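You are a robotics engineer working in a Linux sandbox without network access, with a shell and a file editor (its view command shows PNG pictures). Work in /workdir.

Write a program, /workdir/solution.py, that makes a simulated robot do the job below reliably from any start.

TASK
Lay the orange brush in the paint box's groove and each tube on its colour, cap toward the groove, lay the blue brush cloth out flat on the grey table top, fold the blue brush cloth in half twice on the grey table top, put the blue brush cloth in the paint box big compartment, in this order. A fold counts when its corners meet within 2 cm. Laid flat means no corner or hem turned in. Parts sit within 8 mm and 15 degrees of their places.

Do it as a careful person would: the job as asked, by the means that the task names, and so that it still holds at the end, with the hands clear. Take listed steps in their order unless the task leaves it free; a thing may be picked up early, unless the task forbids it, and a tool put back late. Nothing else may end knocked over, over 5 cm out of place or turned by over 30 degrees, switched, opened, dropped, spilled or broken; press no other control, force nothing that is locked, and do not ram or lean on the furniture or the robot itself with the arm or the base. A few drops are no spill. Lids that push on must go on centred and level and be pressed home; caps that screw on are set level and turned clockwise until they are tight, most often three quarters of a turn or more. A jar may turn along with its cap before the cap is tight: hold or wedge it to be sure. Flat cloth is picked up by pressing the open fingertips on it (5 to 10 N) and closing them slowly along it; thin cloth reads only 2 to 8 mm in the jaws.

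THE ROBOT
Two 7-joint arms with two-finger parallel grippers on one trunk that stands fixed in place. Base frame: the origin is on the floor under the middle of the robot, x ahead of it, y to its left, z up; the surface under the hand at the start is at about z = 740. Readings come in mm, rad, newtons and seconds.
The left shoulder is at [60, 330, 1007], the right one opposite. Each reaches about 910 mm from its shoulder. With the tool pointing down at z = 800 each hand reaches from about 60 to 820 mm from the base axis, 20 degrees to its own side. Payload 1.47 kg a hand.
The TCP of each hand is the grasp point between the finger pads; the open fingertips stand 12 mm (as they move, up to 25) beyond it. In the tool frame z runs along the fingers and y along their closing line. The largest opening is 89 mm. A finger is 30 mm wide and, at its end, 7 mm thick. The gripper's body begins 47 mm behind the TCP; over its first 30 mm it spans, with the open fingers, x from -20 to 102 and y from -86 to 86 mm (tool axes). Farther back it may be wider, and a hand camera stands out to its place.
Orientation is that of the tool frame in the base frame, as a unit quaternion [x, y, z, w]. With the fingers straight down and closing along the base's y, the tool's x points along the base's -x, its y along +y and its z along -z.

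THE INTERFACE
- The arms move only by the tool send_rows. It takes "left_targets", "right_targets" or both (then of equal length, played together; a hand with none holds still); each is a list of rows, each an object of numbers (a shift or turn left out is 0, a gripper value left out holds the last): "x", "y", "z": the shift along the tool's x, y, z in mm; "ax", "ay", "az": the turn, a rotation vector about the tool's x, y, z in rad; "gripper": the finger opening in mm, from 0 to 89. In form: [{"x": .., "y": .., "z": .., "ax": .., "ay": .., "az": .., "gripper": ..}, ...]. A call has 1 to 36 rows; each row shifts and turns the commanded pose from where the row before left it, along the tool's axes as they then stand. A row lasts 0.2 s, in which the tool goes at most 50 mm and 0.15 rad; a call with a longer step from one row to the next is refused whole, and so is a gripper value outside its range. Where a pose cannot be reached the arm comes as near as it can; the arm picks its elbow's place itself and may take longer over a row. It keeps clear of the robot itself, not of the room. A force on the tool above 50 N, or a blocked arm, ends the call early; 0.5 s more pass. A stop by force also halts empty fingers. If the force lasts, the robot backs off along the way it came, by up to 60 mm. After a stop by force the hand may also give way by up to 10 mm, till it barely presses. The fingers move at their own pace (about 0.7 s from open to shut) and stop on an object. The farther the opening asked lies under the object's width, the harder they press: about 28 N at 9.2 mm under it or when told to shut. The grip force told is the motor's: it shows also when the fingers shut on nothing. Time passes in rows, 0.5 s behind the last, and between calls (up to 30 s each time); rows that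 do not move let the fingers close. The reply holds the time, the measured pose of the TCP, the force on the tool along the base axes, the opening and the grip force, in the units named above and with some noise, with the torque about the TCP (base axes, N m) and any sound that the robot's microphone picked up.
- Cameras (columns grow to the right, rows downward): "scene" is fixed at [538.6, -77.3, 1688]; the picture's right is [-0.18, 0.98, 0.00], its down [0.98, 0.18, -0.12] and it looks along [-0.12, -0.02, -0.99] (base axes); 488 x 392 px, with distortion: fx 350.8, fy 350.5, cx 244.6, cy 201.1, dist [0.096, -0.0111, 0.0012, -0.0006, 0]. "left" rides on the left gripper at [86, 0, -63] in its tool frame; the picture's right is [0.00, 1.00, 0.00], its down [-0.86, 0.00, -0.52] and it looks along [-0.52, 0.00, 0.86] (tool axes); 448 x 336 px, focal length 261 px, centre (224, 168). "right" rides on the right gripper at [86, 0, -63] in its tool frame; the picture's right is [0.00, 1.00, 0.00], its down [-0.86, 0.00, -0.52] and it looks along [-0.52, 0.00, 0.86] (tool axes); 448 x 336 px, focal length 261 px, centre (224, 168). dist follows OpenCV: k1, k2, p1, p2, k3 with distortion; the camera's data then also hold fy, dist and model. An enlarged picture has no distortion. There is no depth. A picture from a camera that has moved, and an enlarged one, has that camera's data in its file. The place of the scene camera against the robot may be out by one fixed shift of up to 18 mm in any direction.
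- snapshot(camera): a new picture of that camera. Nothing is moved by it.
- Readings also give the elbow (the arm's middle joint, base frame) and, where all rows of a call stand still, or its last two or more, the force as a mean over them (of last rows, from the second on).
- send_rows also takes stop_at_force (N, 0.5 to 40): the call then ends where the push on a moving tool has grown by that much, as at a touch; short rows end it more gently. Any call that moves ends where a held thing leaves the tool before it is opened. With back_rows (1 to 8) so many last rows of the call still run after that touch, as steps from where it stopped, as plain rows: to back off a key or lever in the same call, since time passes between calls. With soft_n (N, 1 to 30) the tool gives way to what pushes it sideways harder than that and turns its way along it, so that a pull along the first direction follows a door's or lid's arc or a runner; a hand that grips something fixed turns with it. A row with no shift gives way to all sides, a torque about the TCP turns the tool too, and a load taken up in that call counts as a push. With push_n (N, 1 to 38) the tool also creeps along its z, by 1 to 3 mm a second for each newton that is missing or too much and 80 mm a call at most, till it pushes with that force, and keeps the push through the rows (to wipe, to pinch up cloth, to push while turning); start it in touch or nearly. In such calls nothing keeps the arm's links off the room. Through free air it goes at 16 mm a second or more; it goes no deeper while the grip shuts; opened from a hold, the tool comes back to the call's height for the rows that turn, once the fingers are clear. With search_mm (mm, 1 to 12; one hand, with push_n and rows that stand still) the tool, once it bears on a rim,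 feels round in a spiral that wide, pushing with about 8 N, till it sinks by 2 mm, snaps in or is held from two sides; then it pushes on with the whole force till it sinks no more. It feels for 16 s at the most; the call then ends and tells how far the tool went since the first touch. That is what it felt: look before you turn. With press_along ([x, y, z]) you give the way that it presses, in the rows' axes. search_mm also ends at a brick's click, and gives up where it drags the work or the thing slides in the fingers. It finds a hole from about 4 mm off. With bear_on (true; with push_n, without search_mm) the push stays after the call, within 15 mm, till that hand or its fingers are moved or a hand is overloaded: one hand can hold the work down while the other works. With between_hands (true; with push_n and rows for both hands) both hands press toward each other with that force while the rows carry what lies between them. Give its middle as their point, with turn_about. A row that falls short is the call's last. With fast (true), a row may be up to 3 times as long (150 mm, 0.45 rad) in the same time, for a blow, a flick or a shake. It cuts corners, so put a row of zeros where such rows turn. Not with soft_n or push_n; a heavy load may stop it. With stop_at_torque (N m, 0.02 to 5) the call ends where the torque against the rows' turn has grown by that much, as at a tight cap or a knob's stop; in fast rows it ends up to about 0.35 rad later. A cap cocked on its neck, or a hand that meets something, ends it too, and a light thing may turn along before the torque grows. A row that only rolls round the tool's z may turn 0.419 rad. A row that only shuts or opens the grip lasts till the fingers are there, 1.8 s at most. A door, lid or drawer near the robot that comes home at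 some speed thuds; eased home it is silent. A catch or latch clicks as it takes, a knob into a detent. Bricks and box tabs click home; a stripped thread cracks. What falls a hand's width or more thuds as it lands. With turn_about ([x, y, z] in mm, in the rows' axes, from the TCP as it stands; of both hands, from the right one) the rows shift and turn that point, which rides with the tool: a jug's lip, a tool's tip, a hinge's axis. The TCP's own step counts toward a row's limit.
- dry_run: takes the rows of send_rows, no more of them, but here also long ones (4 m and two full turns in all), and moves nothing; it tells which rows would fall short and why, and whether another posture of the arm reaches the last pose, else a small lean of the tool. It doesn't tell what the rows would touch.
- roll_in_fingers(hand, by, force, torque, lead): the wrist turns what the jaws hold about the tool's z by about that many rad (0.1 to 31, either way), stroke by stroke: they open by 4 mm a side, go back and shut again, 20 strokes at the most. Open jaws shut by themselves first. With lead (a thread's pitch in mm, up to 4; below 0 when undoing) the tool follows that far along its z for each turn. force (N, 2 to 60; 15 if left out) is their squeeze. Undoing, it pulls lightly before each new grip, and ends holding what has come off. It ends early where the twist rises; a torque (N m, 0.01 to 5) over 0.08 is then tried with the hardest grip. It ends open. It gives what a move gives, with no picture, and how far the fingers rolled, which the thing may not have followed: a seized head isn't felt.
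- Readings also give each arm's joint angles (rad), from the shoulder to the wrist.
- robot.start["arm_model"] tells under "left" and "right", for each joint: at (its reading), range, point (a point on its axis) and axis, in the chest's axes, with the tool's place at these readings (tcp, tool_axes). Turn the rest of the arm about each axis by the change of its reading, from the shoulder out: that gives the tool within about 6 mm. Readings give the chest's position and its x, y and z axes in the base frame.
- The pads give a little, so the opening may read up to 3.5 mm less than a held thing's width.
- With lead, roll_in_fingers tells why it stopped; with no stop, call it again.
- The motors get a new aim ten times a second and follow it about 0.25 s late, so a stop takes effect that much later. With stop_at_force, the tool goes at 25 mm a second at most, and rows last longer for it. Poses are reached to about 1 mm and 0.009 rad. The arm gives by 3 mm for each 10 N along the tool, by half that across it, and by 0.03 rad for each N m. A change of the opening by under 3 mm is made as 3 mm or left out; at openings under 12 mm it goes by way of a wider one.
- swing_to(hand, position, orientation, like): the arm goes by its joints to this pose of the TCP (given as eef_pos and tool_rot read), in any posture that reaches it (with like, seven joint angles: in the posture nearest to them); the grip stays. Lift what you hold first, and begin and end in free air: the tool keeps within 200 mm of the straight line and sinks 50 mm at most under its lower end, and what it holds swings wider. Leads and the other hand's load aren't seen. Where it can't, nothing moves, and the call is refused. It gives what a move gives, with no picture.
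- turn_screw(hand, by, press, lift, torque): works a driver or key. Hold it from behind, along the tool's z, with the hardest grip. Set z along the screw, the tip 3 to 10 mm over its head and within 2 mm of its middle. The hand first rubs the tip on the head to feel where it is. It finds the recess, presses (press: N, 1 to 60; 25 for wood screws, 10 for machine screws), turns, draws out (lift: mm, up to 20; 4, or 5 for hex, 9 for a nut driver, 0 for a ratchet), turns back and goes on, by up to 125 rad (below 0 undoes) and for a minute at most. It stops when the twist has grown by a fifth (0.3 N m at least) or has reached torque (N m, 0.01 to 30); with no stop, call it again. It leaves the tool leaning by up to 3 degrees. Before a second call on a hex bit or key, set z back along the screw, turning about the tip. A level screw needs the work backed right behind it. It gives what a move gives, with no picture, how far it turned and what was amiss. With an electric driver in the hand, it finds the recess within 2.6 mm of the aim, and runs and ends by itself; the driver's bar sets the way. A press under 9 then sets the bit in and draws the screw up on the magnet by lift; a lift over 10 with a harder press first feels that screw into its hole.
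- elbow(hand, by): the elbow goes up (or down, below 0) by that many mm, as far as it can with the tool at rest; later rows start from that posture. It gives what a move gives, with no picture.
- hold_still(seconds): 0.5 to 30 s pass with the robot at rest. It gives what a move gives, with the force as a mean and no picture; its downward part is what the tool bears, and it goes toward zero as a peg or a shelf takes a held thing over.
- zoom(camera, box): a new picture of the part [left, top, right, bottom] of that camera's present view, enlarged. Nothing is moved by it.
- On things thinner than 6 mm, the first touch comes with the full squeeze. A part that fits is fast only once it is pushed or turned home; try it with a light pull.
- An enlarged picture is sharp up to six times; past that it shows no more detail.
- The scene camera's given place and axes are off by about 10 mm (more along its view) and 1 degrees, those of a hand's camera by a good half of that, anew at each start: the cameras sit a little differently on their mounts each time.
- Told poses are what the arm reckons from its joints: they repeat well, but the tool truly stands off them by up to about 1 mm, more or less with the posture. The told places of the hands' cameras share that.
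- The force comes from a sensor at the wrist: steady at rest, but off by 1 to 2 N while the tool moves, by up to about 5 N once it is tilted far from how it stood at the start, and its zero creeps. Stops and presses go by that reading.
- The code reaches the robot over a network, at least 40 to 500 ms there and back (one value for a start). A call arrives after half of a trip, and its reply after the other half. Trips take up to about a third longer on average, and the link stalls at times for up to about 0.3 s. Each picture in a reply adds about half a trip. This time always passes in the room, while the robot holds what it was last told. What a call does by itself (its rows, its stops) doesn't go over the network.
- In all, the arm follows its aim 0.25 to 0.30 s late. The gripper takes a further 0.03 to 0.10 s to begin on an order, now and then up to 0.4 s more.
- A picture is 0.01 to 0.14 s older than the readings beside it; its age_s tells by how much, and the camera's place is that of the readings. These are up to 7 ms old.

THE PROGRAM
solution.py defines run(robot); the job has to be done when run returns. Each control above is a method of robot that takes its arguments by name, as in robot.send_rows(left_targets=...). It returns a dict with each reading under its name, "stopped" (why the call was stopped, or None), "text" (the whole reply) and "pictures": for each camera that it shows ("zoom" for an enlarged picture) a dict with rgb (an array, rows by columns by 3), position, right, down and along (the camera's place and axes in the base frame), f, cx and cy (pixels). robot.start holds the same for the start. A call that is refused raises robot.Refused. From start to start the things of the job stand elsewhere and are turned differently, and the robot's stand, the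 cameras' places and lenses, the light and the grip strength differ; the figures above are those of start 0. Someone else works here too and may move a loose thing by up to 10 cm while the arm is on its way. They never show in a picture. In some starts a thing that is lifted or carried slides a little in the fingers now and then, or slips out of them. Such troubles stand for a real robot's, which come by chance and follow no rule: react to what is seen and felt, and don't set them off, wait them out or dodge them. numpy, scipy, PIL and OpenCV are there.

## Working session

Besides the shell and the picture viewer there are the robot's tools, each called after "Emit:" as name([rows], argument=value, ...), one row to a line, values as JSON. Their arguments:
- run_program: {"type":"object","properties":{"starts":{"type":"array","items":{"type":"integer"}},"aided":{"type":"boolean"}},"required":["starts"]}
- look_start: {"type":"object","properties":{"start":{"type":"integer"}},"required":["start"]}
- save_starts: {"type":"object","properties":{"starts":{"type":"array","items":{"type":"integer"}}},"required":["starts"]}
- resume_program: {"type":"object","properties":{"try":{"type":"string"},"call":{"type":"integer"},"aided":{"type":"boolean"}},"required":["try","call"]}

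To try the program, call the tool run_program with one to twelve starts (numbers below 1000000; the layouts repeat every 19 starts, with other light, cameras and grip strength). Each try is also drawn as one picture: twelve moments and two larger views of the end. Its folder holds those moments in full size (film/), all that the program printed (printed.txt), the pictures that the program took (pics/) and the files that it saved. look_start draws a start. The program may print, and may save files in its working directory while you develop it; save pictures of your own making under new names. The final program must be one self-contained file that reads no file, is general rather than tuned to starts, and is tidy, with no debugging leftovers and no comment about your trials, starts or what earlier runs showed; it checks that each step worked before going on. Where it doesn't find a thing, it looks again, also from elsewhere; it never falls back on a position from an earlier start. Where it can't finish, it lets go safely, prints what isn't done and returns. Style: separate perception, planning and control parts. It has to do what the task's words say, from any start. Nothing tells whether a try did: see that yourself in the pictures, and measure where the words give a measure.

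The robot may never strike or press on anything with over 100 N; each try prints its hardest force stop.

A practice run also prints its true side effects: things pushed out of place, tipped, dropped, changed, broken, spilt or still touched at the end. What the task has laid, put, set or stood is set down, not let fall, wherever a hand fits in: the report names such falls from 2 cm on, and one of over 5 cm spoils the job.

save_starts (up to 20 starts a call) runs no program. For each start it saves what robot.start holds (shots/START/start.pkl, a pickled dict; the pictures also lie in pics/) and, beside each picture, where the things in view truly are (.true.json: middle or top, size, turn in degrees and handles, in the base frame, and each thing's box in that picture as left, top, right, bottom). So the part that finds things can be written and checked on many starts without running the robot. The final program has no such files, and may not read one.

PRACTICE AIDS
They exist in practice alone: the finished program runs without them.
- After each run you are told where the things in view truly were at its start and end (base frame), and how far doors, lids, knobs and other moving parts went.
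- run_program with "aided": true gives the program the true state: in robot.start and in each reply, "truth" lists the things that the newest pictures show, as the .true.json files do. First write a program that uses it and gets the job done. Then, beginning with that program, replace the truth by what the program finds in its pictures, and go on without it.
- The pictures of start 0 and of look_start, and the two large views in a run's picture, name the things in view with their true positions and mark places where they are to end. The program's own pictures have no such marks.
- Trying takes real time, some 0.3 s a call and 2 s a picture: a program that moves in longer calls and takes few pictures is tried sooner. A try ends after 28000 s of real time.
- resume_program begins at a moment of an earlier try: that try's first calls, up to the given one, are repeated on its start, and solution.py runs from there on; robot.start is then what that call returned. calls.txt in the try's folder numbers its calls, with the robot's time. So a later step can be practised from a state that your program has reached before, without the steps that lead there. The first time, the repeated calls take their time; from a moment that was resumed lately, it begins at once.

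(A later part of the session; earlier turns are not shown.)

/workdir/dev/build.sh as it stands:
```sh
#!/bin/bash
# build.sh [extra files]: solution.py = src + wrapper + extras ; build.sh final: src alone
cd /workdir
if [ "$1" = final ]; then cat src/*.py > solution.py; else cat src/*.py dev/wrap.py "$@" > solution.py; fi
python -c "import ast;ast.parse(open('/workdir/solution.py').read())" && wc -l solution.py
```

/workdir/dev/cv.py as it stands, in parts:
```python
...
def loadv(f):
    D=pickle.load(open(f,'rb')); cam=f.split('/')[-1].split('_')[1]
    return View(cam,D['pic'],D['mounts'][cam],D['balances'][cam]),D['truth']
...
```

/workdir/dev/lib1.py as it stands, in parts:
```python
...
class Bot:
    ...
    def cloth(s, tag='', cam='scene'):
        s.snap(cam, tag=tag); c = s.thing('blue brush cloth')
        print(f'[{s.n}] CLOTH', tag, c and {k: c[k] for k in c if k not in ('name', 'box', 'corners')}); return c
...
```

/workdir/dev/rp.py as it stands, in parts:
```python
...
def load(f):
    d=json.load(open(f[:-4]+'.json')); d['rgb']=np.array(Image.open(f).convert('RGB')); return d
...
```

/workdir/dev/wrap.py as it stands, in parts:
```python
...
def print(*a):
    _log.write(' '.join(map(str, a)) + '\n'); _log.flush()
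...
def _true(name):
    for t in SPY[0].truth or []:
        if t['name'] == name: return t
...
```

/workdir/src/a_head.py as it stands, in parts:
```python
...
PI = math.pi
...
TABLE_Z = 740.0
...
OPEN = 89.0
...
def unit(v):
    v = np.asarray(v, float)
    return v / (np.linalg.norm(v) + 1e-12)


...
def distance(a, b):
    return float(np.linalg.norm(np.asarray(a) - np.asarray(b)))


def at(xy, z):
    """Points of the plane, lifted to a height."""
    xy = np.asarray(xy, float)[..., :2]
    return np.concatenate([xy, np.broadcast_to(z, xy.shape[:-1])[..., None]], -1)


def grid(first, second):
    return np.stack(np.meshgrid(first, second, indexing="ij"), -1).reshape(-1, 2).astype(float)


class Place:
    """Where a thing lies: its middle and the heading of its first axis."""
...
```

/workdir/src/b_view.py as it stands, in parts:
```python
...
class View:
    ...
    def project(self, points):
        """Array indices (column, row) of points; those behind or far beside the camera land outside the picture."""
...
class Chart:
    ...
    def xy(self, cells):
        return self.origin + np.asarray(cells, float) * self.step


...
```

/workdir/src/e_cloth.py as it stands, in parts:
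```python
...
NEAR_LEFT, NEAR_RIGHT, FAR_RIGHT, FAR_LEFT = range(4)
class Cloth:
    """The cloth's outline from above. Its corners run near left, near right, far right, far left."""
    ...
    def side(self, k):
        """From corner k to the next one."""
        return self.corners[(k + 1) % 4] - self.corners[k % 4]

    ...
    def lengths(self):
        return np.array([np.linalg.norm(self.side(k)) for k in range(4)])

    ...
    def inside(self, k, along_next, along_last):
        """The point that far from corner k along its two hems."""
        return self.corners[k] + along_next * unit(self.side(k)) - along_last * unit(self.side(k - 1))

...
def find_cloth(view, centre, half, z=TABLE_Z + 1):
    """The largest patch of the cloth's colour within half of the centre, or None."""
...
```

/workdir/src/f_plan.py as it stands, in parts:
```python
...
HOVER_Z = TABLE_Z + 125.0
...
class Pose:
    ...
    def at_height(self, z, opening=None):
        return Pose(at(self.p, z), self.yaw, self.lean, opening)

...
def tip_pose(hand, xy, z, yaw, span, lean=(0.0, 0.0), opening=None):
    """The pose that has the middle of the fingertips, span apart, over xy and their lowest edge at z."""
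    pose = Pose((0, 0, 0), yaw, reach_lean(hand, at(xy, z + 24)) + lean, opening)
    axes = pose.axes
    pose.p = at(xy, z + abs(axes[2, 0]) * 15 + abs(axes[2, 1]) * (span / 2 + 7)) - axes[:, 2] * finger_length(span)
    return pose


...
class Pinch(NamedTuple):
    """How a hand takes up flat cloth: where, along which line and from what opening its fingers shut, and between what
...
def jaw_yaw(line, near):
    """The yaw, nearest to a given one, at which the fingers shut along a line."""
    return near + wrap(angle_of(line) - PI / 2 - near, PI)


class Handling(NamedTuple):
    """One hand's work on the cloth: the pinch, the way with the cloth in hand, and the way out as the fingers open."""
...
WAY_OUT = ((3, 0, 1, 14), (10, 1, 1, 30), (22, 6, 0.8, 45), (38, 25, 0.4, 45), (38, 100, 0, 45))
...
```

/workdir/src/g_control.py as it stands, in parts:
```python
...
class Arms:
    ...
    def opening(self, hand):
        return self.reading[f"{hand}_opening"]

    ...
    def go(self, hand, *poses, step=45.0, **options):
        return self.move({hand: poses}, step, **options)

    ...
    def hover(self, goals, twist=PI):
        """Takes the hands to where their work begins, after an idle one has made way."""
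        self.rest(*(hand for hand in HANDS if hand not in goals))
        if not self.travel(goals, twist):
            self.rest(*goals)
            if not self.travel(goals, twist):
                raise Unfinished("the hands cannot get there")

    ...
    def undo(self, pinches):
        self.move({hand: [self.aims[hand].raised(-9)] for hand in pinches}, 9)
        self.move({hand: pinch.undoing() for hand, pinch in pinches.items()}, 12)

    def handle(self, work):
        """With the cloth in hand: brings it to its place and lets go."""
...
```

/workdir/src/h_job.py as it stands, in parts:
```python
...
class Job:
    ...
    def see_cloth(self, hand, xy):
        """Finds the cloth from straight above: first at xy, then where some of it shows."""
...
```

View /workdir/v/a.png

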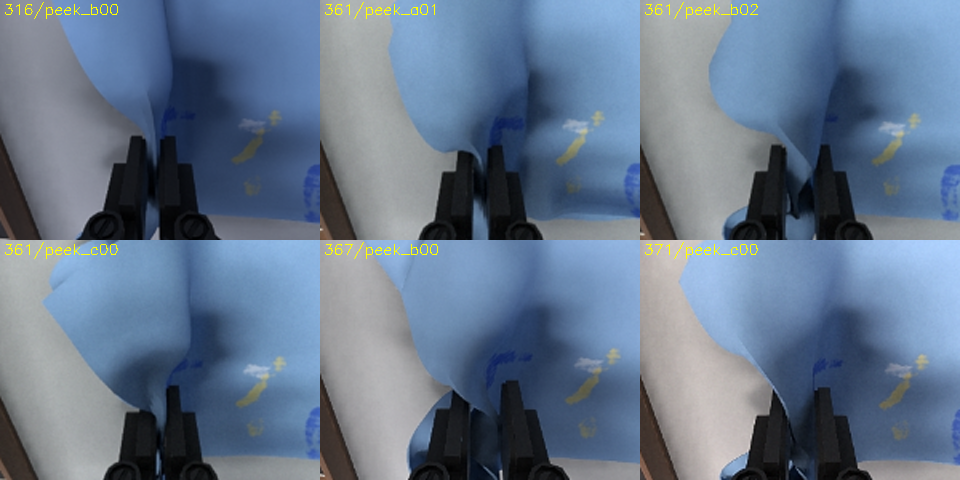

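```bash
cd /workdir && cat dev/mk.py dev/inl.py dev/xn.py; for s in 361 367 371; do grep -nE '^\[(14[89]|15[0-9]|16[0-2])\]|PINCH' runs/066_start$s/log.txt | cut -c1-110 | tail -16 | head -12; echo; done
```

```text
# mk.py rundir  (variant code on stdin): builds solution.py that resumes with that run's calibration
import sys,glob,pickle,re,subprocess,numpy as np
d=sys.argv[1]; D=pickle.load(open(sorted(glob.glob(f'runs/{d}/p*.pkl'))[-1],'rb'))
lay=[l for l in open(f'runs/{d}/log.txt') if l.startswith(('LAYOUT','CAL'))][-1]
m=re.match(r'[A-Z]+ \[ *([\d.]+) +([\d.]+) *\] (\S+)',lay)
code=f'''
def setup(robot):
    job = Job(robot); job.box = Place(({m[1]}, {m[2]}), math.radians({m[3]})); job.slots = dict(black=0, blue=1, green=2, red=3, yellow=4, white=5)
    job.eyes.mounts.update({{k: np.array(v) for k, v in { {k:v.tolist() for k,v in D['mounts'].items()} }.items()}})
    job.eyes.balances.update({{k: np.array(v) for k, v in { {k:v.tolist() for k,v in D['balances'].items()} }.items()}})
    return job
'''
open('dev/xcur.py','w').write(code+''.join(open(f).read() for f in sys.argv[2:])+sys.stdin.read())
subprocess.run(['dev/build.sh','dev/xcur.py'],stdout=subprocess.DEVNULL)
# inl.py picture.pkl: prints code that rebuilds the cloth's corners as seen there
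import sys; A=sys.argv[1:]; sys.argv=['x']
exec(open('dev/cv.py').read().replace("__main__","no"))
v,T=loadv(A[0]); c=find_cloth(v,v.position[:2],400)
print(f"def known(job):\n    c = job.cloth = Cloth.__new__(Cloth); c.corners = np.array({c.corners.tolist()}); c.centre = c.corners.mean(0); return job\n")
def quad_idx(C):
    C = np.array(C, float)[:, :2]; o = np.argsort(C[:, 0]); return np.r_[o[:2][np.argsort(-C[o[:2], 1])], o[2:][np.argsort(C[o[2:], 1])]]
def resume(robot):
    job = setup(robot); v = job.eyes.look('right'); job.cloth = find_cloth(v, v.position[:2], 400); return job
def rep(job, tag):
    t = _true('blue brush cloth'); C = np.array(t['own_corners'], float); C = C[np.argsort(C[:, 2], kind='stable')]
    print('RES', tag, *[','.join(str(int(x)) for x in (p - C[0]).round()) for p in C[1:]], f'max {max(distance(a, b) for a in C for b in C):.0f}', 'len', job.cloth.lengths.round().astype(int).tolist(), 'top', t['top_z'], t['lies_open'])
def put(job, **k):
    job.see_box(); job.handle_cloth(lambda c: carry_to_box(c, job.box, **k)); job.see_cloth("left", job.box.to_base((COMPARTMENT_U, 0))); rep(job, f'box {k}')
    print('RES in', (job.box.to_own(job.cloth.corners) - (COMPARTMENT_U, 0)).round().astype(int).tolist())
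def fold2(job, **k):
    job.handle_cloth(second_fold); job.see_cloth("right", job.cloth.centre - (0, 70)); rep(job, f'f2 {k}')
def sh(job, tag, h):
    job.eyes.look(h); t = _true('blue brush cloth')
    if t is None: job.eyes.look('scene'); t = _true('blue brush cloth')
    if t is None: print('RES', tag, 'none'); return
    C = np.array(t['own_corners'], float)
    if not hasattr(job, 'order'): job.order = np.argsort(C[:, 2], kind='stable')
    C = C[job.order]
    print('RES', tag, f'o{job.arms.opening(h):.1f}', *[','.join(str(int(x)) for x in (p - C[0]).round()) for p in C[1:]], f'm{max(distance(a, b) for a in C for b in C):.0f}')
def drag(job, h, hem, inward, bite, gap, force, stations, near_yaw, out=None, step=14):
    """stations: (u, v, up, turn, lean) of the held point, u from the compartment's middle"""
    A = job.arms; held = hem + inward * (bite - 3); p = Pinch(h, held, inward, jaw_yaw(inward, near_yaw), bite + gap, True, force, 1.0)
    A.hover({h: p.pose(p.opening).at_height(HOVER_Z, p.opening)}); sh(job, 'pre', h); A.pinch({h: p}, 0); sh(job, 'up', h)
    u0, v0 = job.box.to_own(held) - (COMPARTMENT_U, 0)
    def P(u, v, up, turn=0.0, lean=0.0, opening=None, on=0.0):
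        d = heading(angle_of(inward) + turn)
        return tip_pose(h, job.box.to_base((COMPARTMENT_U + u, v)) - d * on, TABLE_Z + up, p.yaw + turn, opening or 8, d * lean, opening)
    S = stations(u0, v0)
    for k, s in enumerate(S):
        A.go(h, P(*s), step=step); sh(job, f's{k}', h)
    u, v, up, turn, lean = S[-1]
    out = out or ((3, 0, 1, 14), (10, 1, 1, 30), (22, 6, 0.8, 45), (36, 25, 0.4, 45), (36, 100, 0, 45))
    A.go(h, *[P(u, v, up + z, turn, lean * l, o, on) for on, z, l, o in out], step=12)
    job.see_cloth("left", job.box.to_base((COMPARTMENT_U, 0))); sh(job, f'end {job.cloth.lengths.round().astype(int).tolist()}', 'left')
def spine(job, along=0.5): c = job.cloth; return c.corners[FAR_LEFT] + c.side(FAR_LEFT) * along, left_of(unit(c.side(FAR_LEFT)))
def spine_drag(job, bite, gap, force, up, along=0.5, h='right', **k):
    drag(job, h, *spine(job, along), bite, gap, force, lambda u, v: [(u * 0.7, v + 60, up, 0, 0), (0, -190, up, 0, 0), (0, -60, up, 0, 0), (0, 85 - bite, up, 0, 0), (0, 115 - bite, 18, 0, 0.2)], SIDE[h] * PI, **k)

def stepwise(job, work, step=14, outstep=12):
    (h, w), = work.items(); A = job.arms
    A.hover({h: w.pinch.pose(w.pinch.opening).at_height(HOVER_Z, OPEN)}, twist=0.9); sh(job, 'pre', h)
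    A.pinch({h: w.pinch}, 0); sh(job, 'up', h)
    for k, p in enumerate(w.way): A.go(h, p, step=step); sh(job, f'w{k}', h)
    for k, ps in enumerate((w.out[:2], w.out[2:])): A.go(h, *ps, step=outstep); sh(job, f'o{k}', h)
    job.see_cloth("left", job.box.to_base((COMPARTMENT_U, 0))); rep(job, 'box {}')
    print('RES in', (job.box.to_own(job.cloth.corners) - (COMPARTMENT_U, 0)).round().astype(int).tolist())

def peek(job, xy, tag, hand='right', yaw=0.0, lean=0.45, dist=150):
    """oblique close picture of a table point; camera comes from the side opposite to heading(yaw)"""
    pose = Pose((0, 0, 0), wrist_yaw(hand, xy, yaw), heading(yaw) * lean, OPEN)
    along = pose.axes @ np.array([-0.52, 0, 0.86]); up = pose.axes @ np.array([0.86, 0, 0.52])
    pose.p = at(xy, TABLE_Z + 5) - dist * unit(along + 0.25 * up) - pose.axes @ CAMERA_IN_TOOL
    if pose.p[2] < TABLE_Z + 60: print('RES low', pose.p); pose.p[2] = TABLE_Z + 60
    job.arms.hover({hand: pose}); v = job.eyes.look(hand); cv2.imwrite(f'peek_{tag}.png', v.pic['rgb'][..., ::-1])
    t = _true('blue brush cloth'); print('RES peek', tag, t and t['top_z'])
def patx(job, xy, force=8, hand='right', yaw=-PI):
    A = job.arms; A.hover({hand: air_pose(hand, xy, HOVER_Z, yaw, 0)})
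    A.go(hand, tip_pose(hand, xy, TABLE_Z + 35, yaw, 0, opening=0), step=25); A.go(hand, tip_pose(hand, xy, TABLE_Z + 6, yaw, 0, opening=0), step=8)
    A.grip([hand], [0] * 8, push_n=force); A.go(hand, A.aims[hand].raised(30), A.aims[hand].raised(90), step=12)
def spy_zoom(job, xy, tag, half=62):
    if not hasattr(job, 'sv'): job.sv = job.eyes.look('scene')
    c, r = job.sv.project(at(xy, TABLE_Z)); W, H = job.sv.rgb.shape[1::-1]
    z = job.arms.robot.zoom(camera='scene', box=[int(max(c - half, 0)), int(max(r - half, 0)), int(min(c + half, W)), int(min(r + half, H))])['pictures']['zoom']
    v = View('scene', z); P = at(grid(np.arange(xy[0] + 150, xy[0] - 120, -1), np.arange(xy[1] + 135, xy[1] - 135, -1)), 750).reshape(270, 270, 3); uv = v.project(P).astype(np.float32)
    cv2.imwrite(f'peek_{tag}.png', np.clip(cv2.remap(v.rgb, uv[..., 0], uv[..., 1], cv2.INTER_CUBIC), 0, 255).astype(np.uint8)[..., ::-1])
def carry3(cloth, box, stations, bite=65.0):
    corner, tip = cloth.corners[NEAR_LEFT], cloth.corners[FAR_RIGHT]
    inward = unit(tip - corner); held = corner + (bite - 3) * inward
    lying = Place(cloth.centre, angle_of(cloth.side(NEAR_RIGHT) - cloth.side(FAR_LEFT)))
    (u0, v0), (u1, v1) = box.to_own(held), lying.to_own(held) + (COMPARTMENT_U + 6, 5)
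    turn = wrap(box.yaw - lying.yaw)
    hand = min(HANDS, key=lambda hand: max(distance(p, SHOULDER[hand][:2]) for p in (held, box.to_base((u1, v1)))))
    yaw = jaw_yaw(inward, wrist_middle(hand, box.to_base((u0, v0 / 2))))
    pinch = Pinch(hand, held, inward, yaw, opening=bite + 8, at_edge=True, force=12, reads=(3.2, OPEN))
    def pose(u, v, up, twist, lean=0.0, opening=None, on=0.0):
        back = heading(angle_of(inward) + turn + twist)
        return tip_pose(hand, box.to_base((u, v)) - on * back, TABLE_Z + up, yaw + turn + twist, opening or 8, 0.2 * lean * back, opening)
    S = stations(u0, v0, u1, v1); u, v, z, tw, _ = S[-1]
    return {hand: Handling(pinch, [pose(*s) for s in S], [pose(u, v, z + up, tw, lean, opening, on) for on, up, lean, opening in WAY_OUT])}
def watched(job, work, step=14):
    (h, w), = work.items(); A = job.arms
    A.hover({h: w.pinch.pose(w.pinch.opening).at_height(HOVER_Z, OPEN)}, twist=0.9)
    A.pinch({h: w.pinch}, 0)
    for k, p in enumerate(w.way):
        A.go(h, p, step=step); spy_zoom(job, p.p[:2] + (20, -60), f'{k}'); t = _true('blue brush cloth')
        if t: print('RES', f'w{k}', round(math.degrees(angle_of(np.mean(t['own_corners'], 0)[:2] - p.p[:2])) + 40))
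    A.go(h, *w.out, step=12)
    c = job.see_cloth("left", job.box.to_base((COMPARTMENT_U, 0))); rep(job, 'box {}'); spy_zoom(job, c.centre - (15, 0), 'z')
    print('RES in', (job.box.to_own(job.cloth.corners) - (COMPARTMENT_U, 0)).round().astype(int).tolist())
def carry4(cloth, box, stations, bite=65.0):
    corner, tip = cloth.corners[NEAR_LEFT], cloth.corners[FAR_RIGHT]
    inward = unit(tip - corner); held = corner + (bite - 3) * inward
    lying = Place(cloth.centre, angle_of(cloth.side(NEAR_RIGHT) - cloth.side(FAR_LEFT)))
    (u0, v0), (u1, v1) = box.to_own(held), (COMPARTMENT_U, 0) - left_of(lying.to_own(held))
    turn = wrap(box.yaw - lying.yaw)
    hand = min(HANDS, key=lambda hand: max(distance(p, SHOULDER[hand][:2]) for p in (held, box.to_base((u1, v1)))))
    yaw = jaw_yaw(inward, wrist_middle(hand, box.to_base((u0, v0 / 2))) + PI / 4)
    pinch = Pinch(hand, held, inward, yaw, opening=bite + 8, at_edge=True, force=12, reads=(3.2, OPEN))
    def pose(u, v, up, twist, lean=0.0, opening=None, on=0.0):
        back = heading(angle_of(inward) + turn + twist)
        return tip_pose(hand, box.to_base((u, v)) - on * back, TABLE_Z + up, yaw + turn + twist, opening or 8, 0.2 * lean * back, opening)
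    S = stations(u0, v0, u1, v1); u, v, z, tw, _ = S[-1]
    return {hand: Handling(pinch, [pose(*s) for s in S], [pose(u, v, z + up, tw, lean, opening, on) for on, up, lean, opening in WAY_OUT])}
def rep_in(job):
    C = job.box.to_own(job.cloth.corners) - (COMPARTMENT_U, 0); print('RES in', C.round().astype(int).tolist())
def shot(job, tag, h='right'):
    v = job.eyes.look(h); cv2.imwrite(f'peek_{tag}.png', v.pic['rgb'][..., ::-1]); t = _true('blue brush cloth')
    print('RES', tag, job.arms.opening('right'), t and t['own_corners'], t and t['top_z'])
def hem_share(job, cloth):
    v = job.eyes.look('right'); out = []
    for ins in (5, 10, 15):
        P = at([cloth.inside(FAR_LEFT, s, ins) for s in range(20, 165, 10)], TABLE_Z + 1)
        out.append(''.join('-' if not ok else ('#' if c > 0.5 else ('d' if g < 45 else '.')) for ok, c, g in zip(v.sees(P), v.sample('cloth', P), v.sample('G', P))))
    print('RES hem', *out)
def put_back(p, out=22, lean=0.4):
    def pose(on, up, l, opening=None):
        return tip_pose(p.hand, p.held - (out + on) * p.inward, TABLE_Z + 8 + up, p.yaw, opening or 6, lean * l * p.inward, opening)
    return [pose(-12, 16, 0.5), pose(0, 0, 1)] + [pose(*s) for s in WAY_OUT]
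def cloth_from(job, path):
    """the cloth as an earlier picture showed it"""
    D = pickle.load(open(path, 'rb')); v = job.eyes.view('right', D['pic']); job.cloth = find_cloth(v, v.position[:2], 400)
def zshot(job, tag, h, box=(124, 130, 324, 280)):
    z = job.arms.robot.zoom(camera=h, box=list(box))['pictures']['zoom']; cv2.imwrite(f'peek_{tag}.png', cv2.resize(z['rgb'], (448, 336))[..., ::-1])
165:[150] t=354.2 move/travel/look_down r [429.7, -253.1, 1162.6] F=[0.1, -0.2, -0.1] o=88.8 j=[-0.1 -0.8  0.3
166:[151] PIC right see_cloth-fold
168:[152] t=357.1 move/travel/hover r [479.3, -124.4, 866.1] F=[0.0, 0.0, 0.0] o=88.8 j=[-0.2  0.2  0.6]
169:[153] PIC right reach_cloth-handle_cloth-fold
170:[154] t=358.4 move/pinch/handle_cloth r [479.6, -124.1, 800.4] F=[0.0, 0.0, 0.1] o=62.8 j=[-0.2  0.3  0.6]
171:[155] t=359.6 move/pinch/handle_cloth r [479.9, -124.9, 769.9] F=[0.2, -0.1, -0.1] o=62.8 j=[-0.1  0.4  0.
172:[156] t=361.2 grip/pinch/handle_cloth r [480.4, -124.1, 761.0] F=[-4.6, -0.9, 11.8] o=64.3 j=[-0.1  0.4  0
173:[157] t=363.8 pinch/handle_cloth/fold r [482.4, -149.4, 766.7] F=[-0.9, 2.7, 9.1] o=12.4 j=[-0.1  0.4  0.5
174:[158] t=366.2 pinch/handle_cloth/fold r [480.2, -153.1, 777.5] F=[0.2, 0.0, -0.1] o=12.0 j=[-0.1  0.3  0.6
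175:PINCH right 0 12.0 False
176:[159] t=367.1 move/undo/handle_cloth r [480.3, -152.5, 769.4] F=[0.1, 0.1, 0.5] o=12.0 j=[-0.1  0.4  0.5]
177:[160] t=373.1 move/undo/handle_cloth r [478.8, -131.8, 864.1] F=[0.2, -0.1, -0.1] o=0.0 j=[-0.2  0.2  0.6]

166:[150] t=360.1 move/travel/rest l [327.6, 558.5, 1002.6] F=[0.5, -0.1, -0.2] o=88.8 j=[ 0.5 -0.8 -0.9]
167:[151] t=361.4 move/travel/rest l [330.5, 559.7, 1000.0] F=[0.3, -0.1, -0.1] o=88.8 j=[ 0.5 -0.8 -0.9]
168:[152] t=365.6 move/travel/look_down r [449.1, -149.4, 1161.1] F=[1.4, 0.0, 0.0] o=88.8 j=[ 1.6 -0.7 -0.7]
169:[153] PIC right see_cloth-fold
171:[154] t=368.6 move/travel/hover r [480.0, -24.0, 863.6] F=[0.0, 0.4, 0.2] o=88.8 j=[ 2.8 -0.6 -2. ]
172:[155] t=370.1 move/go/rise r [478.9, -23.8, 998.5] F=[-0.2, -0.1, -0.2] o=88.8 j=[ 2.6 -0.5 -1.7]
173:[156] SWING swing_to right ['travel', 'hover', 'reach_cloth', 'handle_cloth'] [0.689, 0.148, -0.063, 1.765
174:[157] t=374.5 move/go/unwind r [480.0, -23.0, 866.2] F=[0.0, 0.6, 0.4] o=88.8 j=[ 0.7  0.3 -0.1]
175:[158] PIC right reach_cloth-handle_cloth-fold
176:[159] t=376.0 move/pinch/handle_cloth r [480.2, -22.7, 800.1] F=[0.3, 0.8, 0.0] o=62.9 j=[ 0.7  0.4 -0. ]
177:[160] t=377.3 move/pinch/handle_cloth r [480.3, -22.4, 768.7] F=[0.1, 0.2, 0.2] o=62.9 j=[ 0.7  0.5 -0. ]
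178:[161] t=379.0 grip/pinch/handle_cloth r [480.7, -22.0, 760.8] F=[-2.0, -0.8, 9.4] o=63.6 j=[ 0.7  0.5 -0. 

169:[152] t=374.3 move/travel/rest l [331.6, 560.3, 1000.9] F=[0.0, 0.1, -0.4] o=88.8 j=[ 0.5 -0.8 -0.9]
170:[153] t=378.6 move/travel/look_down r [452.4, -151.4, 1160.7] F=[0.1, 0.1, -0.2] o=88.8 j=[ 2.6  0.8 -2.4]
171:[154] t=380.4 move/go/rise r [452.0, -152.1, 1160.8] F=[0.0, -0.5, -0.3] o=88.8 j=[ 2.4  0.2 -2.2]
172:[155] SWING swing_to right ['travel', 'look_down', 'see_cloth', 'fold'] [0.532, -0.513, 0.016, 2.154, -0.3
173:[156] t=384.8 move/go/unwind r [450.5, -152.9, 1161.6] F=[0.2, -0.1, -0.1] o=88.8 j=[ 0.5 -0.5  0. ]
174:[157] PIC right see_cloth-fold
176:[158] t=388.0 move/travel/hover r [480.8, -22.4, 865.0] F=[-0.1, -0.2, -0.2] o=88.8 j=[0.6 0.3 0.1]
177:[159] PIC right reach_cloth-handle_cloth-fold
178:[160] t=389.5 move/pinch/handle_cloth r [480.3, -22.8, 799.0] F=[0.0, 0.0, -0.3] o=62.9 j=[0.6 0.4 0.1]
179:[161] t=390.8 move/pinch/handle_cloth r [481.3, -22.5, 768.5] F=[0.0, 0.1, -0.2] o=62.9 j=[0.6 0.5 0.1]
180:[162] t=392.5 grip/pinch/handle_cloth r [481.5, -21.9, 761.2] F=[-2.4, -1.3, 9.2] o=63.6 j=[0.6 0.5 0.1]
183:PINCH right 0 11.5 False
```

```bash
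cd /workdir && cat > dev/mks.py <<'EOF'
# mks.py run:picture ... : states for resuming (keyed by the robot's time) -> dev/xs.py
import sys, glob, pickle, re, numpy as np
A = sys.argv[1:]; sys.argv = ['x']
exec(open('dev/cv.py').read().replace("__main__", "no"))
S = {}
for a in A:
    d, n = a.split(':'); n = int(n)
    f = [p for p in sorted(glob.glob(f'runs/{d}/p*see_cloth*.pkl')) if int(p.split('/p')[-1][:3]) <= n][-1]
    D = pickle.load(open(f, 'rb')); v, T = loadv(f); c = find_cloth(v, v.position[:2], 400)
    L = open(f'runs/{d}/log.txt').read().split('\n')
    m = re.match(r'[A-Z]+ \[ *([\d.]+) +([\d.]+) *\] (\S+)', [l for l in L if l.startswith(('LAYOUT', 'CAL'))][-1])
    t = [float(x[2]) for x in (re.match(r'\[(\d+)\] t=([\d.]+)', l) for l in L) if x and int(x[1]) <= n][-1]
    S[t] = dict(box=[float(m[k]) for k in (1, 2, 3)], corners=c.corners.tolist(), rim=c.rim[::3].round(1).tolist(), area=c.area, mounts={k: v.tolist() for k, v in D['mounts'].items()}, balances={k: v.tolist() for k, v in D['balances'].items()})
open('dev/xs.py', 'w').write(f'STATES = {S}\n' + '''
def state(robot):
    s = STATES[min(STATES, key=lambda t: abs(t - robot.start['time_s']))]
    job = Job(robot); job.box = Place(s['box'][:2], math.radians(s['box'][2])); job.slots = dict(black=0, blue=1, green=2, red=3, yellow=4, white=5)
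    job.eyes.mounts.update({k: np.array(v) for k, v in s['mounts'].items()}); job.eyes.balances.update({k: np.array(v) for k, v in s['balances'].items()})
    c = job.cloth = Cloth.__new__(Cloth); c.corners = np.array(s['corners']); c.centre = c.corners.mean(0); c.rim = np.array(s['rim']); c.area = s['area']; c.whole = True
    return job
''')
print(list(S))
EOF
python dev/mks.py 066_start361:153 066_start367:158 066_start371:159
cat > dev/x16.py <<'EOF'
def fold2v(cloth, bite=52.0, gap=11, along=90, force=9, turn=0.12):
    inward = unit(cloth.side(NEAR_LEFT) - cloth.side(FAR_RIGHT))
    start = cloth.inside(FAR_LEFT, along, 0) + (bite - 3) * inward
    end = cloth.inside(FAR_RIGHT, 0, along) - (bite - 4) * inward
    pinch = Pinch("right", start, inward, jaw_yaw(inward, -PI), opening=bite + gap, at_edge=True, force=force, reads=(3.0, 9.0))
    def pose(xy, up, share, opening=None):
        return tip_pose("right", xy, TABLE_Z + 10 + up, pinch.yaw + turn * share, opening or 6, -0.75 * share * inward, opening)
    arc = ((0.12, 38), (0.3, 77), (0.5, 90), (0.75, 58), (0.9, 22), (1, 0))
    out = ((3.5, 0, 1, 14), (14, 0.5, 0.8, 35), (26, 1, 0.6, 53), (47, 3, 0.4, 53), (67, 28, 0.2, 53), (47, 90, 0, 53))
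    return Handling(pinch, [pose(start + share * (end - start), up, share) for share, up in arc], [pose(end + on * inward, up, share, opening) for on, up, share, opening in out])
def rep(job, tag):
    t = _true('blue brush cloth'); C = np.array(t['own_corners'], float); C = C[np.argsort(C[:, 2], kind='stable')]
    print('RES', tag, *[','.join(str(int(x)) for x in (p - C[0]).round()) for p in C[1:]], f'max {max(distance(a, b) for a in C for b in C):.0f}', 'len', job.cloth.lengths.round().astype(int).tolist(), 'top', t['top_z'])
def trial(job, fix=None, **kw):
    A = job.arms; w = fold2v(job.cloth, **kw); p = w.pinch
    A.hover({'right': p.pose(p.opening).at_height(HOVER_Z, OPEN)}, twist=0.9)
    A.pinch({'right': p}, 0); o = [A.opening('right')]
    if fix: o += fix(job, p)
    A.handle({'right': w}); job.see_cloth('right', job.cloth.centre - (0, 70)); rep(job, f'{kw} o{o}')
EOF
cat > dev/xe.py <<'EOF'
def experiment(robot): trial(state(robot), bite=58)
EOF
dev/build.sh dev/xs.py dev/x16.py dev/xe.py
```

```text
[357.1, 374.5, 388.0]
1802 solution.py
```

Emit:
resume_program(try="066_start361", call=153, aided=true)

```text
start 361: the program ran to its end; ended at 380 s after 10 calls; force stops 0; side effects: none; picture: runs/069_start361/film.png
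truly, at the start (base frame, mm): white small tube middle [548.0, 146.0, 754.0], turned -90.0 degrees; yellow small tube middle [444.0, 14.0, 754.0], turned 90.0 degrees; red small tube middle [548.0, 15.0, 754.0], turned 90.0 degrees; green small tube middle [444.0, 146.0, 754.0], turned -90.0 degrees; blue small tube middle [496.0, 14.0, 754.0], turned 90.0 degrees; black small tube middle [496.0, 146.0, 754.0], turned -90.0 degrees; blue brush cloth middle [714.0, 22.0, 747.0], its own corners [[559.0, 201.0, 751.0], [513.0, -79.0, 741.0], [867.0, -151.0, 741.0], [907.0, 149.0, 741.0]], 100% lying open; grey table top top [573.0, -370.0, 740.0], turned 90.0 degrees; paint box big compartment top [512.0, 80.0, 746.0], turned -90.0 degrees; paint box middle [438.0, 80.0, 753.0], turned -90.0 degrees; canvas key middle [441.0, 319.0, 759.0], turned -180.0 degrees; canvas key middle [389.0, 319.0, 759.0], turned -180.0 degrees; canvas key middle [493.0, 319.0, 759.0], turned -180.0 degrees; canvas key middle [337.0, 319.0, 759.0], turned -180.0 degrees; key rest middle [415.0, 355.0, 748.0], turned -90.0 degrees; canvas key middle [441.0, 399.0, 759.0], turned -180.0 degrees
truly, at the end (base frame, mm): white small tube middle [324.0, 184.0, 754.0], turned -5.0 degrees; yellow small tube middle [322.0, 143.0, 754.0], turned 0.0 degrees; red small tube middle [323.0, 103.0, 754.0], turned 1.0 degrees; green small tube middle [324.0, 59.0, 754.0], turned 0.0 degrees; blue small tube middle [323.0, 14.0, 754.0], turned 1.0 degrees; black small tube middle [325.0, -25.0, 754.0], turned 5.0 degrees; orange brush middle [398.0, 77.0, 752.0], turned -89.0 degrees; blue brush cloth middle [488.0, -330.0, 747.0], its own corners [[574.0, -399.0, 746.0], [562.0, -401.0,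 741.0], [574.0, -404.0, 742.0], [569.0, -405.0, 744.0]], 27% lying open; grey table top top [573.0, -370.0, 740.0], turned 90.0 degrees; paint box big compartment top [512.0, 80.0, 746.0], turned -90.0 degrees; long stretcher bar middle [275.0, 660.0, 757.0], turned 90.0 degrees; canvas key middle [337.0, 399.0, 759.0], turned -180.0 degrees; canvas key middle [389.0, 399.0, 759.0], turned -180.0 degrees; canvas key middle [441.0, 399.0, 759.0], turned -180.0 degrees; canvas key middle [493.0, 399.0, 759.0], turned -180.0 degrees; key rest middle [415.0, 355.0, 748.0], turned -90.0 degrees
```

Emit:
resume_program(try="066_start367", call=158, aided=true)

```text
start 367: the program ran to its end; ended at 398 s after 10 calls; force stops 0; side effects: none; picture: runs/070_start367/film.png
truly, at the start (base frame, mm): white small tube middle [548.0, 246.0, 754.0], turned -90.0 degrees; yellow small tube middle [444.0, 114.0, 754.0], turned 90.0 degrees; red small tube middle [548.0, 115.0, 754.0], turned 90.0 degrees; green small tube middle [444.0, 246.0, 754.0], turned -90.0 degrees; blue small tube middle [496.0, 114.0, 754.0], turned 90.0 degrees; black small tube middle [496.0, 246.0, 754.0], turned -90.0 degrees; blue brush cloth middle [738.0, 120.0, 745.0], its own corners [[575.0, 291.0, 748.0], [542.0, 3.0, 741.0], [900.0, -44.0, 741.0], [925.0, 257.0, 741.0]], 100% lying open; grey table top top [573.0, -270.0, 740.0], turned 90.0 degrees; paint box big compartment top [512.0, 180.0, 746.0], turned -90.0 degrees; canvas key middle [441.0, 419.0, 759.0], turned -180.0 degrees; canvas key middle [493.0, 419.0, 759.0], turned -180.0 degrees; canvas key middle [389.0, 419.0, 759.0], turned -180.0 degrees; canvas key middle [337.0, 419.0, 759.0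], turned -180.0 degrees; key rest middle [415.0, 455.0, 748.0], turned -90.0 degrees; canvas key middle [441.0, 499.0, 759.0], turned -180.0 degrees; canvas key middle [493.0, 499.0, 759.0], turned -180.0 degrees
truly, at the end (base frame, mm): white small tube middle [325.0, 285.0, 754.0], turned -5.0 degrees; yellow small tube middle [325.0, 246.0, 754.0], turned 2.0 degrees; red small tube middle [325.0, 202.0, 754.0], turned 1.0 degrees; green small tube middle [324.0, 157.0, 754.0], turned -1.0 degrees; blue small tube middle [324.0, 113.0, 754.0], turned -1.0 degrees; black small tube middle [325.0, 75.0, 754.0], turned 4.0 degrees; orange brush middle [399.0, 178.0, 752.0], turned -90.0 degrees; blue brush cloth middle [490.0, -228.0, 747.0], its own corners [[570.0, -299.0, 750.0], [566.0, -297.0, 741.0], [575.0, -300.0, 743.0], [568.0, -307.0, 743.0]], 26% lying open; grey table top top [573.0, -270.0, 740.0], turned 90.0 degrees; paint box big compartment top [512.0, 180.0, 746.0], turned -90.0 degrees; canvas key middle [337.0, 499.0, 759.0], turned -180.0 degrees; canvas key middle [389.0, 499.0, 759.0], turned -180.0 degrees; canvas key middle [441.0, 499.0, 759.0], turned -180.0 degrees; canvas key middle [337.0, 419.0, 759.0], turned -180.0 degrees; canvas key middle [389.0, 419.0, 759.0], turned -180.0 degrees; key rest middle [415.0, 455.0, 748.0], turned -90.0 degrees
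```

```bash
cd /workdir; grep -H -E 'RES|CRASH|STOP' runs/069*/log.txt runs/07*/log.txt
```

```text
runs/069_start361/log.txt:RES {'bite': 58} o[6.0] 12,-3,1 7,-4,3 12,2,5 max 13 len [148, 183, 158, 187] top 772.0
runs/070_start367/log.txt:RES {'bite': 58} o[11.2] 9,-3,2 2,-10,2 4,-2,9 max 11 len [143, 179, 158, 185] top 776.0
```

```bash
cd /workdir && cat > dev/v.sh <<'EOF'
#!/bin/bash
# v.sh 'python call' : builds an experiment on a resumed state
cd /workdir; echo "def experiment(robot): job = state(robot); $1" > dev/xe.py; dev/build.sh dev/xs.py dev/x16.py dev/xe.py > /dev/null
EOF
chmod +x dev/v.sh; dev/v.sh 'trial(job, bite=64)'
```

```text
(no output)
```

Emit:
resume_program(try="066_start367", call=158, aided=true)

```text
start 367: the program ran to its end; ended at 398 s after 10 calls; force stops 0; side effects: none; picture: runs/071_start367/film.png
truly, at the start (base frame, mm): white small tube middle [548.0, 246.0, 754.0], turned -90.0 degrees; yellow small tube middle [444.0, 114.0, 754.0], turned 90.0 degrees; red small tube middle [548.0, 115.0, 754.0], turned 90.0 degrees; green small tube middle [444.0, 246.0, 754.0], turned -90.0 degrees; blue small tube middle [496.0, 114.0, 754.0], turned 90.0 degrees; black small tube middle [496.0, 246.0, 754.0], turned -90.0 degrees; blue brush cloth middle [738.0, 120.0, 745.0], its own corners [[575.0, 291.0, 748.0], [542.0, 3.0, 741.0], [900.0, -44.0, 741.0], [925.0, 257.0, 741.0]], 100% lying open; grey table top top [573.0, -270.0, 740.0], turned 90.0 degrees; paint box big compartment top [512.0, 180.0, 746.0], turned -90.0 degrees; canvas key middle [441.0, 419.0, 759.0], turned -180.0 degrees; canvas key middle [493.0, 419.0, 759.0], turned -180.0 degrees; canvas key middle [389.0,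 419.0, 759.0], turned -180.0 degrees; canvas key middle [337.0, 419.0, 759.0], turned -180.0 degrees; key rest middle [415.0, 455.0, 748.0], turned -90.0 degrees; canvas key middle [441.0, 499.0, 759.0], turned -180.0 degrees; canvas key middle [493.0, 499.0, 759.0], turned -180.0 degrees
truly, at the end (base frame, mm): white small tube middle [325.0, 285.0, 754.0], turned -5.0 degrees; yellow small tube middle [325.0, 246.0, 754.0], turned 2.0 degrees; red small tube middle [325.0, 202.0, 754.0], turned 1.0 degrees; green small tube middle [324.0, 157.0, 754.0], turned -1.0 degrees; blue small tube middle [324.0, 113.0, 754.0], turned -1.0 degrees; black small tube middle [325.0, 75.0, 754.0], turned 4.0 degrees; orange brush middle [399.0, 178.0, 752.0], turned -90.0 degrees; blue brush cloth middle [490.0, -228.0, 747.0], its own corners [[572.0, -292.0, 747.0], [567.0, -305.0, 741.0], [577.0, -308.0, 743.0], [570.0, -297.0, 744.0]], 28% lying open; grey table top top [573.0, -270.0, 740.0], turned 90.0 degrees; paint box big compartment top [512.0, 180.0, 746.0], turned -90.0 degrees; canvas key middle [337.0, 499.0, 759.0], turned -180.0 degrees; canvas key middle [389.0, 499.0, 759.0], turned -180.0 degrees; canvas key middle [441.0, 499.0, 759.0], turned -180.0 degrees; canvas key middle [337.0, 419.0, 759.0], turned -180.0 degrees; canvas key middle [389.0, 419.0, 759.0], turned -180.0 degrees; key rest middle [415.0, 455.0, 748.0], turned -90.0 degrees
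```

Emit:
resume_program(try="066_start361", call=153, aided=true)

```text
start 361: the program ran to its end; ended at 380 s after 10 calls; force stops 0; side effects: none; picture: runs/072_start361/film.png
truly, at the start (base frame, mm): white small tube middle [548.0, 146.0, 754.0], turned -90.0 degrees; yellow small tube middle [444.0, 14.0, 754.0], turned 90.0 degrees; red small tube middle [548.0, 15.0, 754.0], turned 90.0 degrees; green small tube middle [444.0, 146.0, 754.0], turned -90.0 degrees; blue small tube middle [496.0, 14.0, 754.0], turned 90.0 degrees; black small tube middle [496.0, 146.0, 754.0], turned -90.0 degrees; blue brush cloth middle [714.0, 22.0, 747.0], its own corners [[559.0, 201.0, 751.0], [513.0, -79.0, 741.0], [867.0, -151.0, 741.0], [907.0, 149.0, 741.0]], 100% lying open; grey table top top [573.0, -370.0, 740.0], turned 90.0 degrees; paint box big compartment top [512.0, 80.0, 746.0], turned -90.0 degrees; paint box middle [438.0, 80.0, 753.0], turned -90.0 degrees; canvas key middle [441.0, 319.0, 759.0], turned -180.0 degrees; canvas key middle [389.0, 319.0, 759.0], turned -180.0 degrees; canvas key middle [493.0, 319.0, 759.0], turned -180.0 degrees; canvas key middle [337.0, 319.0, 759.0], turned -180.0 degrees; key rest middle [415.0, 355.0, 748.0], turned -90.0 degrees; canvas key middle [441.0, 399.0, 759.0], turned -180.0 degrees
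truly, at the end (base frame, mm): white small tube middle [324.0, 184.0, 754.0], turned -5.0 degrees; yellow small tube middle [322.0, 143.0, 754.0], turned 0.0 degrees; red small tube middle [323.0, 103.0, 754.0], turned 1.0 degrees; green small tube middle [324.0, 59.0, 754.0], turned 0.0 degrees; blue small tube middle [323.0, 14.0, 754.0], turned 1.0 degrees; black small tube middle [325.0, -25.0, 754.0], turned 5.0 degrees; orange brush middle [398.0, 77.0, 752.0], turned -89.0 degrees; blue brush cloth middle [489.0, -331.0, 747.0], its own corners [[575.0, -389.0, 759.0], [562.0, -401.0, 741.0], [576.0, -403.0, 742.0], [575.0, -411.0, 744.0]], 27% lying open; grey table top top [573.0, -370.0, 740.0], turned 90.0 degrees; paint box big compartment top [512.0, 80.0, 746.0], turned -90.0 degrees; long stretcher bar middle [275.0, 660.0, 757.0], turned 90.0 degrees; canvas key middle [337.0, 399.0, 759.0], turned -180.0 degrees; canvas key middle [389.0, 399.0, 759.0], turned -180.0 degrees; canvas key middle [441.0, 399.0, 759.0], turned -180.0 degrees; canvas key middle [493.0, 399.0, 759.0], turned -180.0 degrees; key rest middle [415.0, 355.0, 748.0], turned -90.0 degrees
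```

```bash
cd /workdir; grep -H -E 'RES|CRASH|STOP' runs/07[1-9]*/log.txt
```

```text
runs/071_start367/log.txt:RES {'bite': 64} o[6.0] 10,-3,2 3,8,3 5,13,6 max 17 len [157, 176, 155, 185] top 774.0
runs/072_start361/log.txt:RES {'bite': 64} o[4.3] 14,-2,1 13,-10,3 13,12,18 max 27 len [149, 181, 163, 185] top 779.0
```

```bash
cd /workdir && cat >> dev/x16.py <<'EOF'
def retry(job, back=False, **kw):
    A = job.arms; p = fold2v(job.cloth).pinch
    A.hover({'right': p.pose(p.opening).at_height(HOVER_Z, OPEN)}, twist=0.9)
    A.pinch({'right': p}, 0); o = A.opening('right')
    if back:
        def pose(on, up, l, opening=None):
            return tip_pose(p.hand, p.held - (24 + on) * p.inward, TABLE_Z + 8 + up, p.yaw, opening or 6, 0.3 * l * p.inward, opening)
        A.go('right', pose(-12, 8, 0.5), pose(0, 0, 1), *[pose(*s) for s in WAY_OUT], step=12)
    else: A.undo({'right': p})
    c0 = job.cloth.corners; c = job.see_cloth('right', job.cloth.centre); C = np.array(_true('blue brush cloth')['own_corners'])
    print('RES first', o, 'moved', (c.corners - c0).round().astype(int).tolist(), C.astype(int).tolist(), _true('blue brush cloth')['top_z'])
    trial(job, **kw)
EOF
dev/v.sh 'retry(job, back=True, bite=57)'
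```

```text
(no output)
```

Emit:
resume_program(try="066_start367", call=158, aided=true)

```text
start 367: the program ran to its end; ended at 417 s after 19 calls; force stops 0; side effects: none; picture: runs/073_start367/film.png
truly, at the start (base frame, mm): white small tube middle [548.0, 246.0, 754.0], turned -90.0 degrees; yellow small tube middle [444.0, 114.0, 754.0], turned 90.0 degrees; red small tube middle [548.0, 115.0, 754.0], turned 90.0 degrees; green small tube middle [444.0, 246.0, 754.0], turned -90.0 degrees; blue small tube middle [496.0, 114.0, 754.0], turned 90.0 degrees; black small tube middle [496.0, 246.0, 754.0], turned -90.0 degrees; blue brush cloth middle [738.0, 120.0, 745.0], its own corners [[575.0, 291.0, 748.0], [542.0, 3.0, 741.0], [900.0, -44.0, 741.0], [925.0, 257.0, 741.0]], 100% lying open; grey table top top [573.0, -270.0, 740.0], turned 90.0 degrees; paint box big compartment top [512.0, 180.0, 746.0], turned -90.0 degrees; canvas key middle [441.0, 419.0, 759.0], turned -180.0 degrees; canvas key middle [493.0, 419.0, 759.0], turned -180.0 degrees; canvas key middle [389.0, 419.0, 759.0], turned -180.0 degrees; canvas key middle [337.0, 419.0, 759.0], turned -180.0 degrees; key rest middle [415.0, 455.0, 748.0], turned -90.0 degrees; canvas key middle [441.0, 499.0, 759.0], turned -180.0 degrees; canvas key middle [493.0, 499.0, 759.0], turned -180.0 degrees
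truly, at the end (base frame, mm): white small tube middle [325.0, 285.0, 754.0], turned -5.0 degrees; yellow small tube middle [325.0, 246.0, 754.0], turned 2.0 degrees; red small tube middle [325.0, 202.0, 754.0], turned 1.0 degrees; green small tube middle [324.0, 157.0, 754.0], turned -1.0 degrees; blue small tube middle [324.0, 113.0, 754.0], turned -1.0 degrees; black small tube middle [325.0, 75.0, 754.0], turned 4.0 degrees; orange brush middle [399.0, 178.0, 752.0], turned -90.0 degrees; blue brush cloth middle [492.0, -213.0, 746.0], its own corners [[583.0, -275.0, 746.0], [565.0, -286.0, 741.0], [575.0, -284.0, 742.0], [579.0, -285.0, 744.0]], 27% lying open; grey table top top [573.0, -270.0, 740.0], turned 90.0 degrees; paint box big compartment top [512.0, 180.0, 746.0], turned -90.0 degrees; canvas key middle [337.0, 499.0, 759.0], turned -180.0 degrees; canvas key middle [389.0, 499.0, 759.0], turned -180.0 degrees; canvas key middle [441.0, 499.0, 759.0], turned -180.0 degrees; canvas key middle [337.0, 419.0, 759.0], turned -180.0 degrees; canvas key middle [389.0, 419.0, 759.0], turned -180.0 degrees; key rest middle [415.0, 455.0, 748.0], turned -90.0 degrees
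```

Emit:
resume_program(try="066_start361", call=153, aided=true)

```text
start 361: the program ran to its end; ended at 399 s after 20 calls; force stops 0; side effects: none; picture: runs/074_start361/film.png
truly, at the start (base frame, mm): white small tube middle [548.0, 146.0, 754.0], turned -90.0 degrees; yellow small tube middle [444.0, 14.0, 754.0], turned 90.0 degrees; red small tube middle [548.0, 15.0, 754.0], turned 90.0 degrees; green small tube middle [444.0, 146.0, 754.0], turned -90.0 degrees; blue small tube middle [496.0, 14.0, 754.0], turned 90.0 degrees; black small tube middle [496.0, 146.0, 754.0], turned -90.0 degrees; blue brush cloth middle [714.0, 22.0, 747.0], its own corners [[559.0, 201.0, 751.0], [513.0, -79.0, 741.0], [867.0, -151.0, 741.0], [907.0, 149.0, 741.0]], 100% lying open; grey table top top [573.0, -370.0, 740.0], turned 90.0 degrees; paint box big compartment top [512.0, 80.0, 746.0], turned -90.0 degrees; paint box middle [438.0, 80.0, 753.0], turned -90.0 degrees; canvas key middle [441.0, 319.0, 759.0], turned -180.0 degrees; canvas key middle [389.0, 319.0, 759.0], turned -180.0 degrees; canvas key middle [493.0, 319.0, 759.0], turned -180.0 degrees; canvas key middle [337.0, 319.0, 759.0], turned -180.0 degrees; key rest middle [415.0, 355.0, 748.0], turned -90.0 degrees; canvas key middle [441.0, 399.0, 759.0], turned -180.0 degrees
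truly, at the end (base frame, mm): white small tube middle [324.0, 184.0, 754.0], turned -5.0 degrees; yellow small tube middle [322.0, 143.0, 754.0], turned 0.0 degrees; red small tube middle [323.0, 103.0, 754.0], turned 1.0 degrees; green small tube middle [324.0, 59.0, 754.0], turned 0.0 degrees; blue small tube middle [323.0, 14.0, 754.0], turned 1.0 degrees; black small tube middle [325.0, -25.0, 754.0], turned 5.0 degrees; orange brush middle [398.0, 77.0, 752.0], turned -89.0 degrees; blue brush cloth middle [492.0, -295.0, 748.0], its own corners [[562.0, -200.0, 754.0], [560.0, -385.0, 741.0], [573.0, -384.0, 741.0], [568.0, -384.0, 744.0]], 30% lying open; grey table top top [573.0, -370.0, 740.0], turned 90.0 degrees; paint box big compartment top [512.0, 80.0, 746.0], turned -90.0 degrees; long stretcher bar middle [275.0, 660.0, 757.0], turned 90.0 degrees; canvas key middle [337.0, 399.0, 759.0], turned -180.0 degrees; canvas key middle [389.0, 399.0, 759.0], turned -180.0 degrees; canvas key middle [441.0, 399.0, 759.0], turned -180.0 degrees; canvas key middle [493.0, 399.0, 759.0], turned -180.0 degrees; key rest middle [415.0, 355.0, 748.0], turned -90.0 degrees
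```

```bash
cd /workdir; grep -H -E 'RES|CRASH|STOP' runs/07[3-9]*/log.txt; cat > dev/sc.py <<'EOF'
# sc.py runs : top views of the cloth in each see_cloth picture of those runs
import sys, glob; A = sys.argv[1:]; sys.argv = ['x']
exec(open('dev/cv.py').read().replace("__main__", "no"))
rows = []
for r in A:
    row = []
    for f in sorted(glob.glob(f'runs/{r}*/p*see_cloth*.pkl'))[-4:]:
        v, T = loadv(f); c = find_cloth(v, v.position[:2], 400); xy = c.centre
        P = at(grid(np.arange(xy[0] + 130, xy[0] - 130, -1), np.arange(xy[1] + 180, xy[1] - 180, -1)), 745).reshape(260, 360, 3); uv = v.project(P).astype(np.float32)
        row.append(cv2.putText(np.clip(cv2.remap(v.rgb, uv[..., 0], uv[..., 1], cv2.INTER_CUBIC), 0, 255).astype(np.uint8)[..., ::-1].copy(), f[5:22], (3, 14), 0, 0.5, (0, 0, 255), 1))
    rows.append(row)
n = max(map(len, rows)); cv2.imwrite('v/a.png', np.vstack([np.hstack(r + [0 * r[0]] * (n - len(r))) for r in rows]))
EOF
python dev/sc.py 073 074
```

```text
runs/073_start367/log.txt:RES first 11.2 moved [[2, 15], [-1, 15], [0, 15], [-8, 16]] [[561, 14, 741], [566, -289, 741], [576, -288, 742], [561, 14, 743]] 762.0
runs/073_start367/log.txt:RES {'bite': 57} o[4.1] 10,2,1 14,1,3 18,11,5 max 22 len [147, 184, 152, 182] top 769.0
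runs/074_start361/log.txt:RES first 12.0 moved [[4, 16], [-1, 17], [0, 18], [-8, 19]] [[564, -86, 741], [561, -389, 741], [574, -388, 742], [560, -86, 743]] 766.0
runs/074_start361/log.txt:RES {'bite': 57} o[11.2] 13,1,0 8,1,3 2,185,13 max 185 len [154, 177, 190, 184] top 778.0Traceback (most recent call last):
  File "/workdir/dev/sc.py", line 9, in <module>
    P = at(grid(np.arange(xy[0] + 130, xy[0] - 130, -1), np.arange(xy[1] + 180, xy[1] - 180, -1)), 745).reshape(260, 360, 3); uv = v.project(P).astype(np.float32)
ValueError: cannot reshape array of size 281880 into shape (260,360,3)
```

View /workdir/v/a.png

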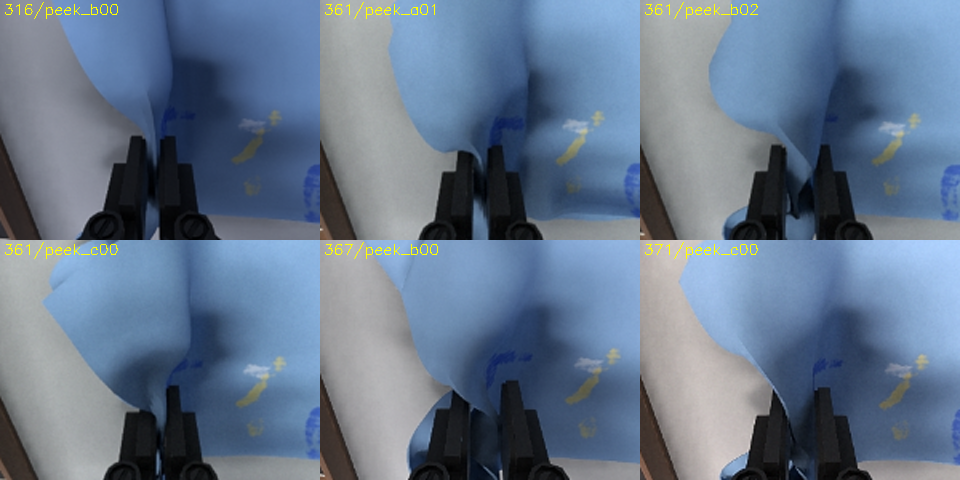

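```bash
cd /workdir && sed -i 's/xy = c.centre$/xy = c.centre.round()/' dev/sc.py && python dev/sc.py 073 074
```

```text
(no output)
```

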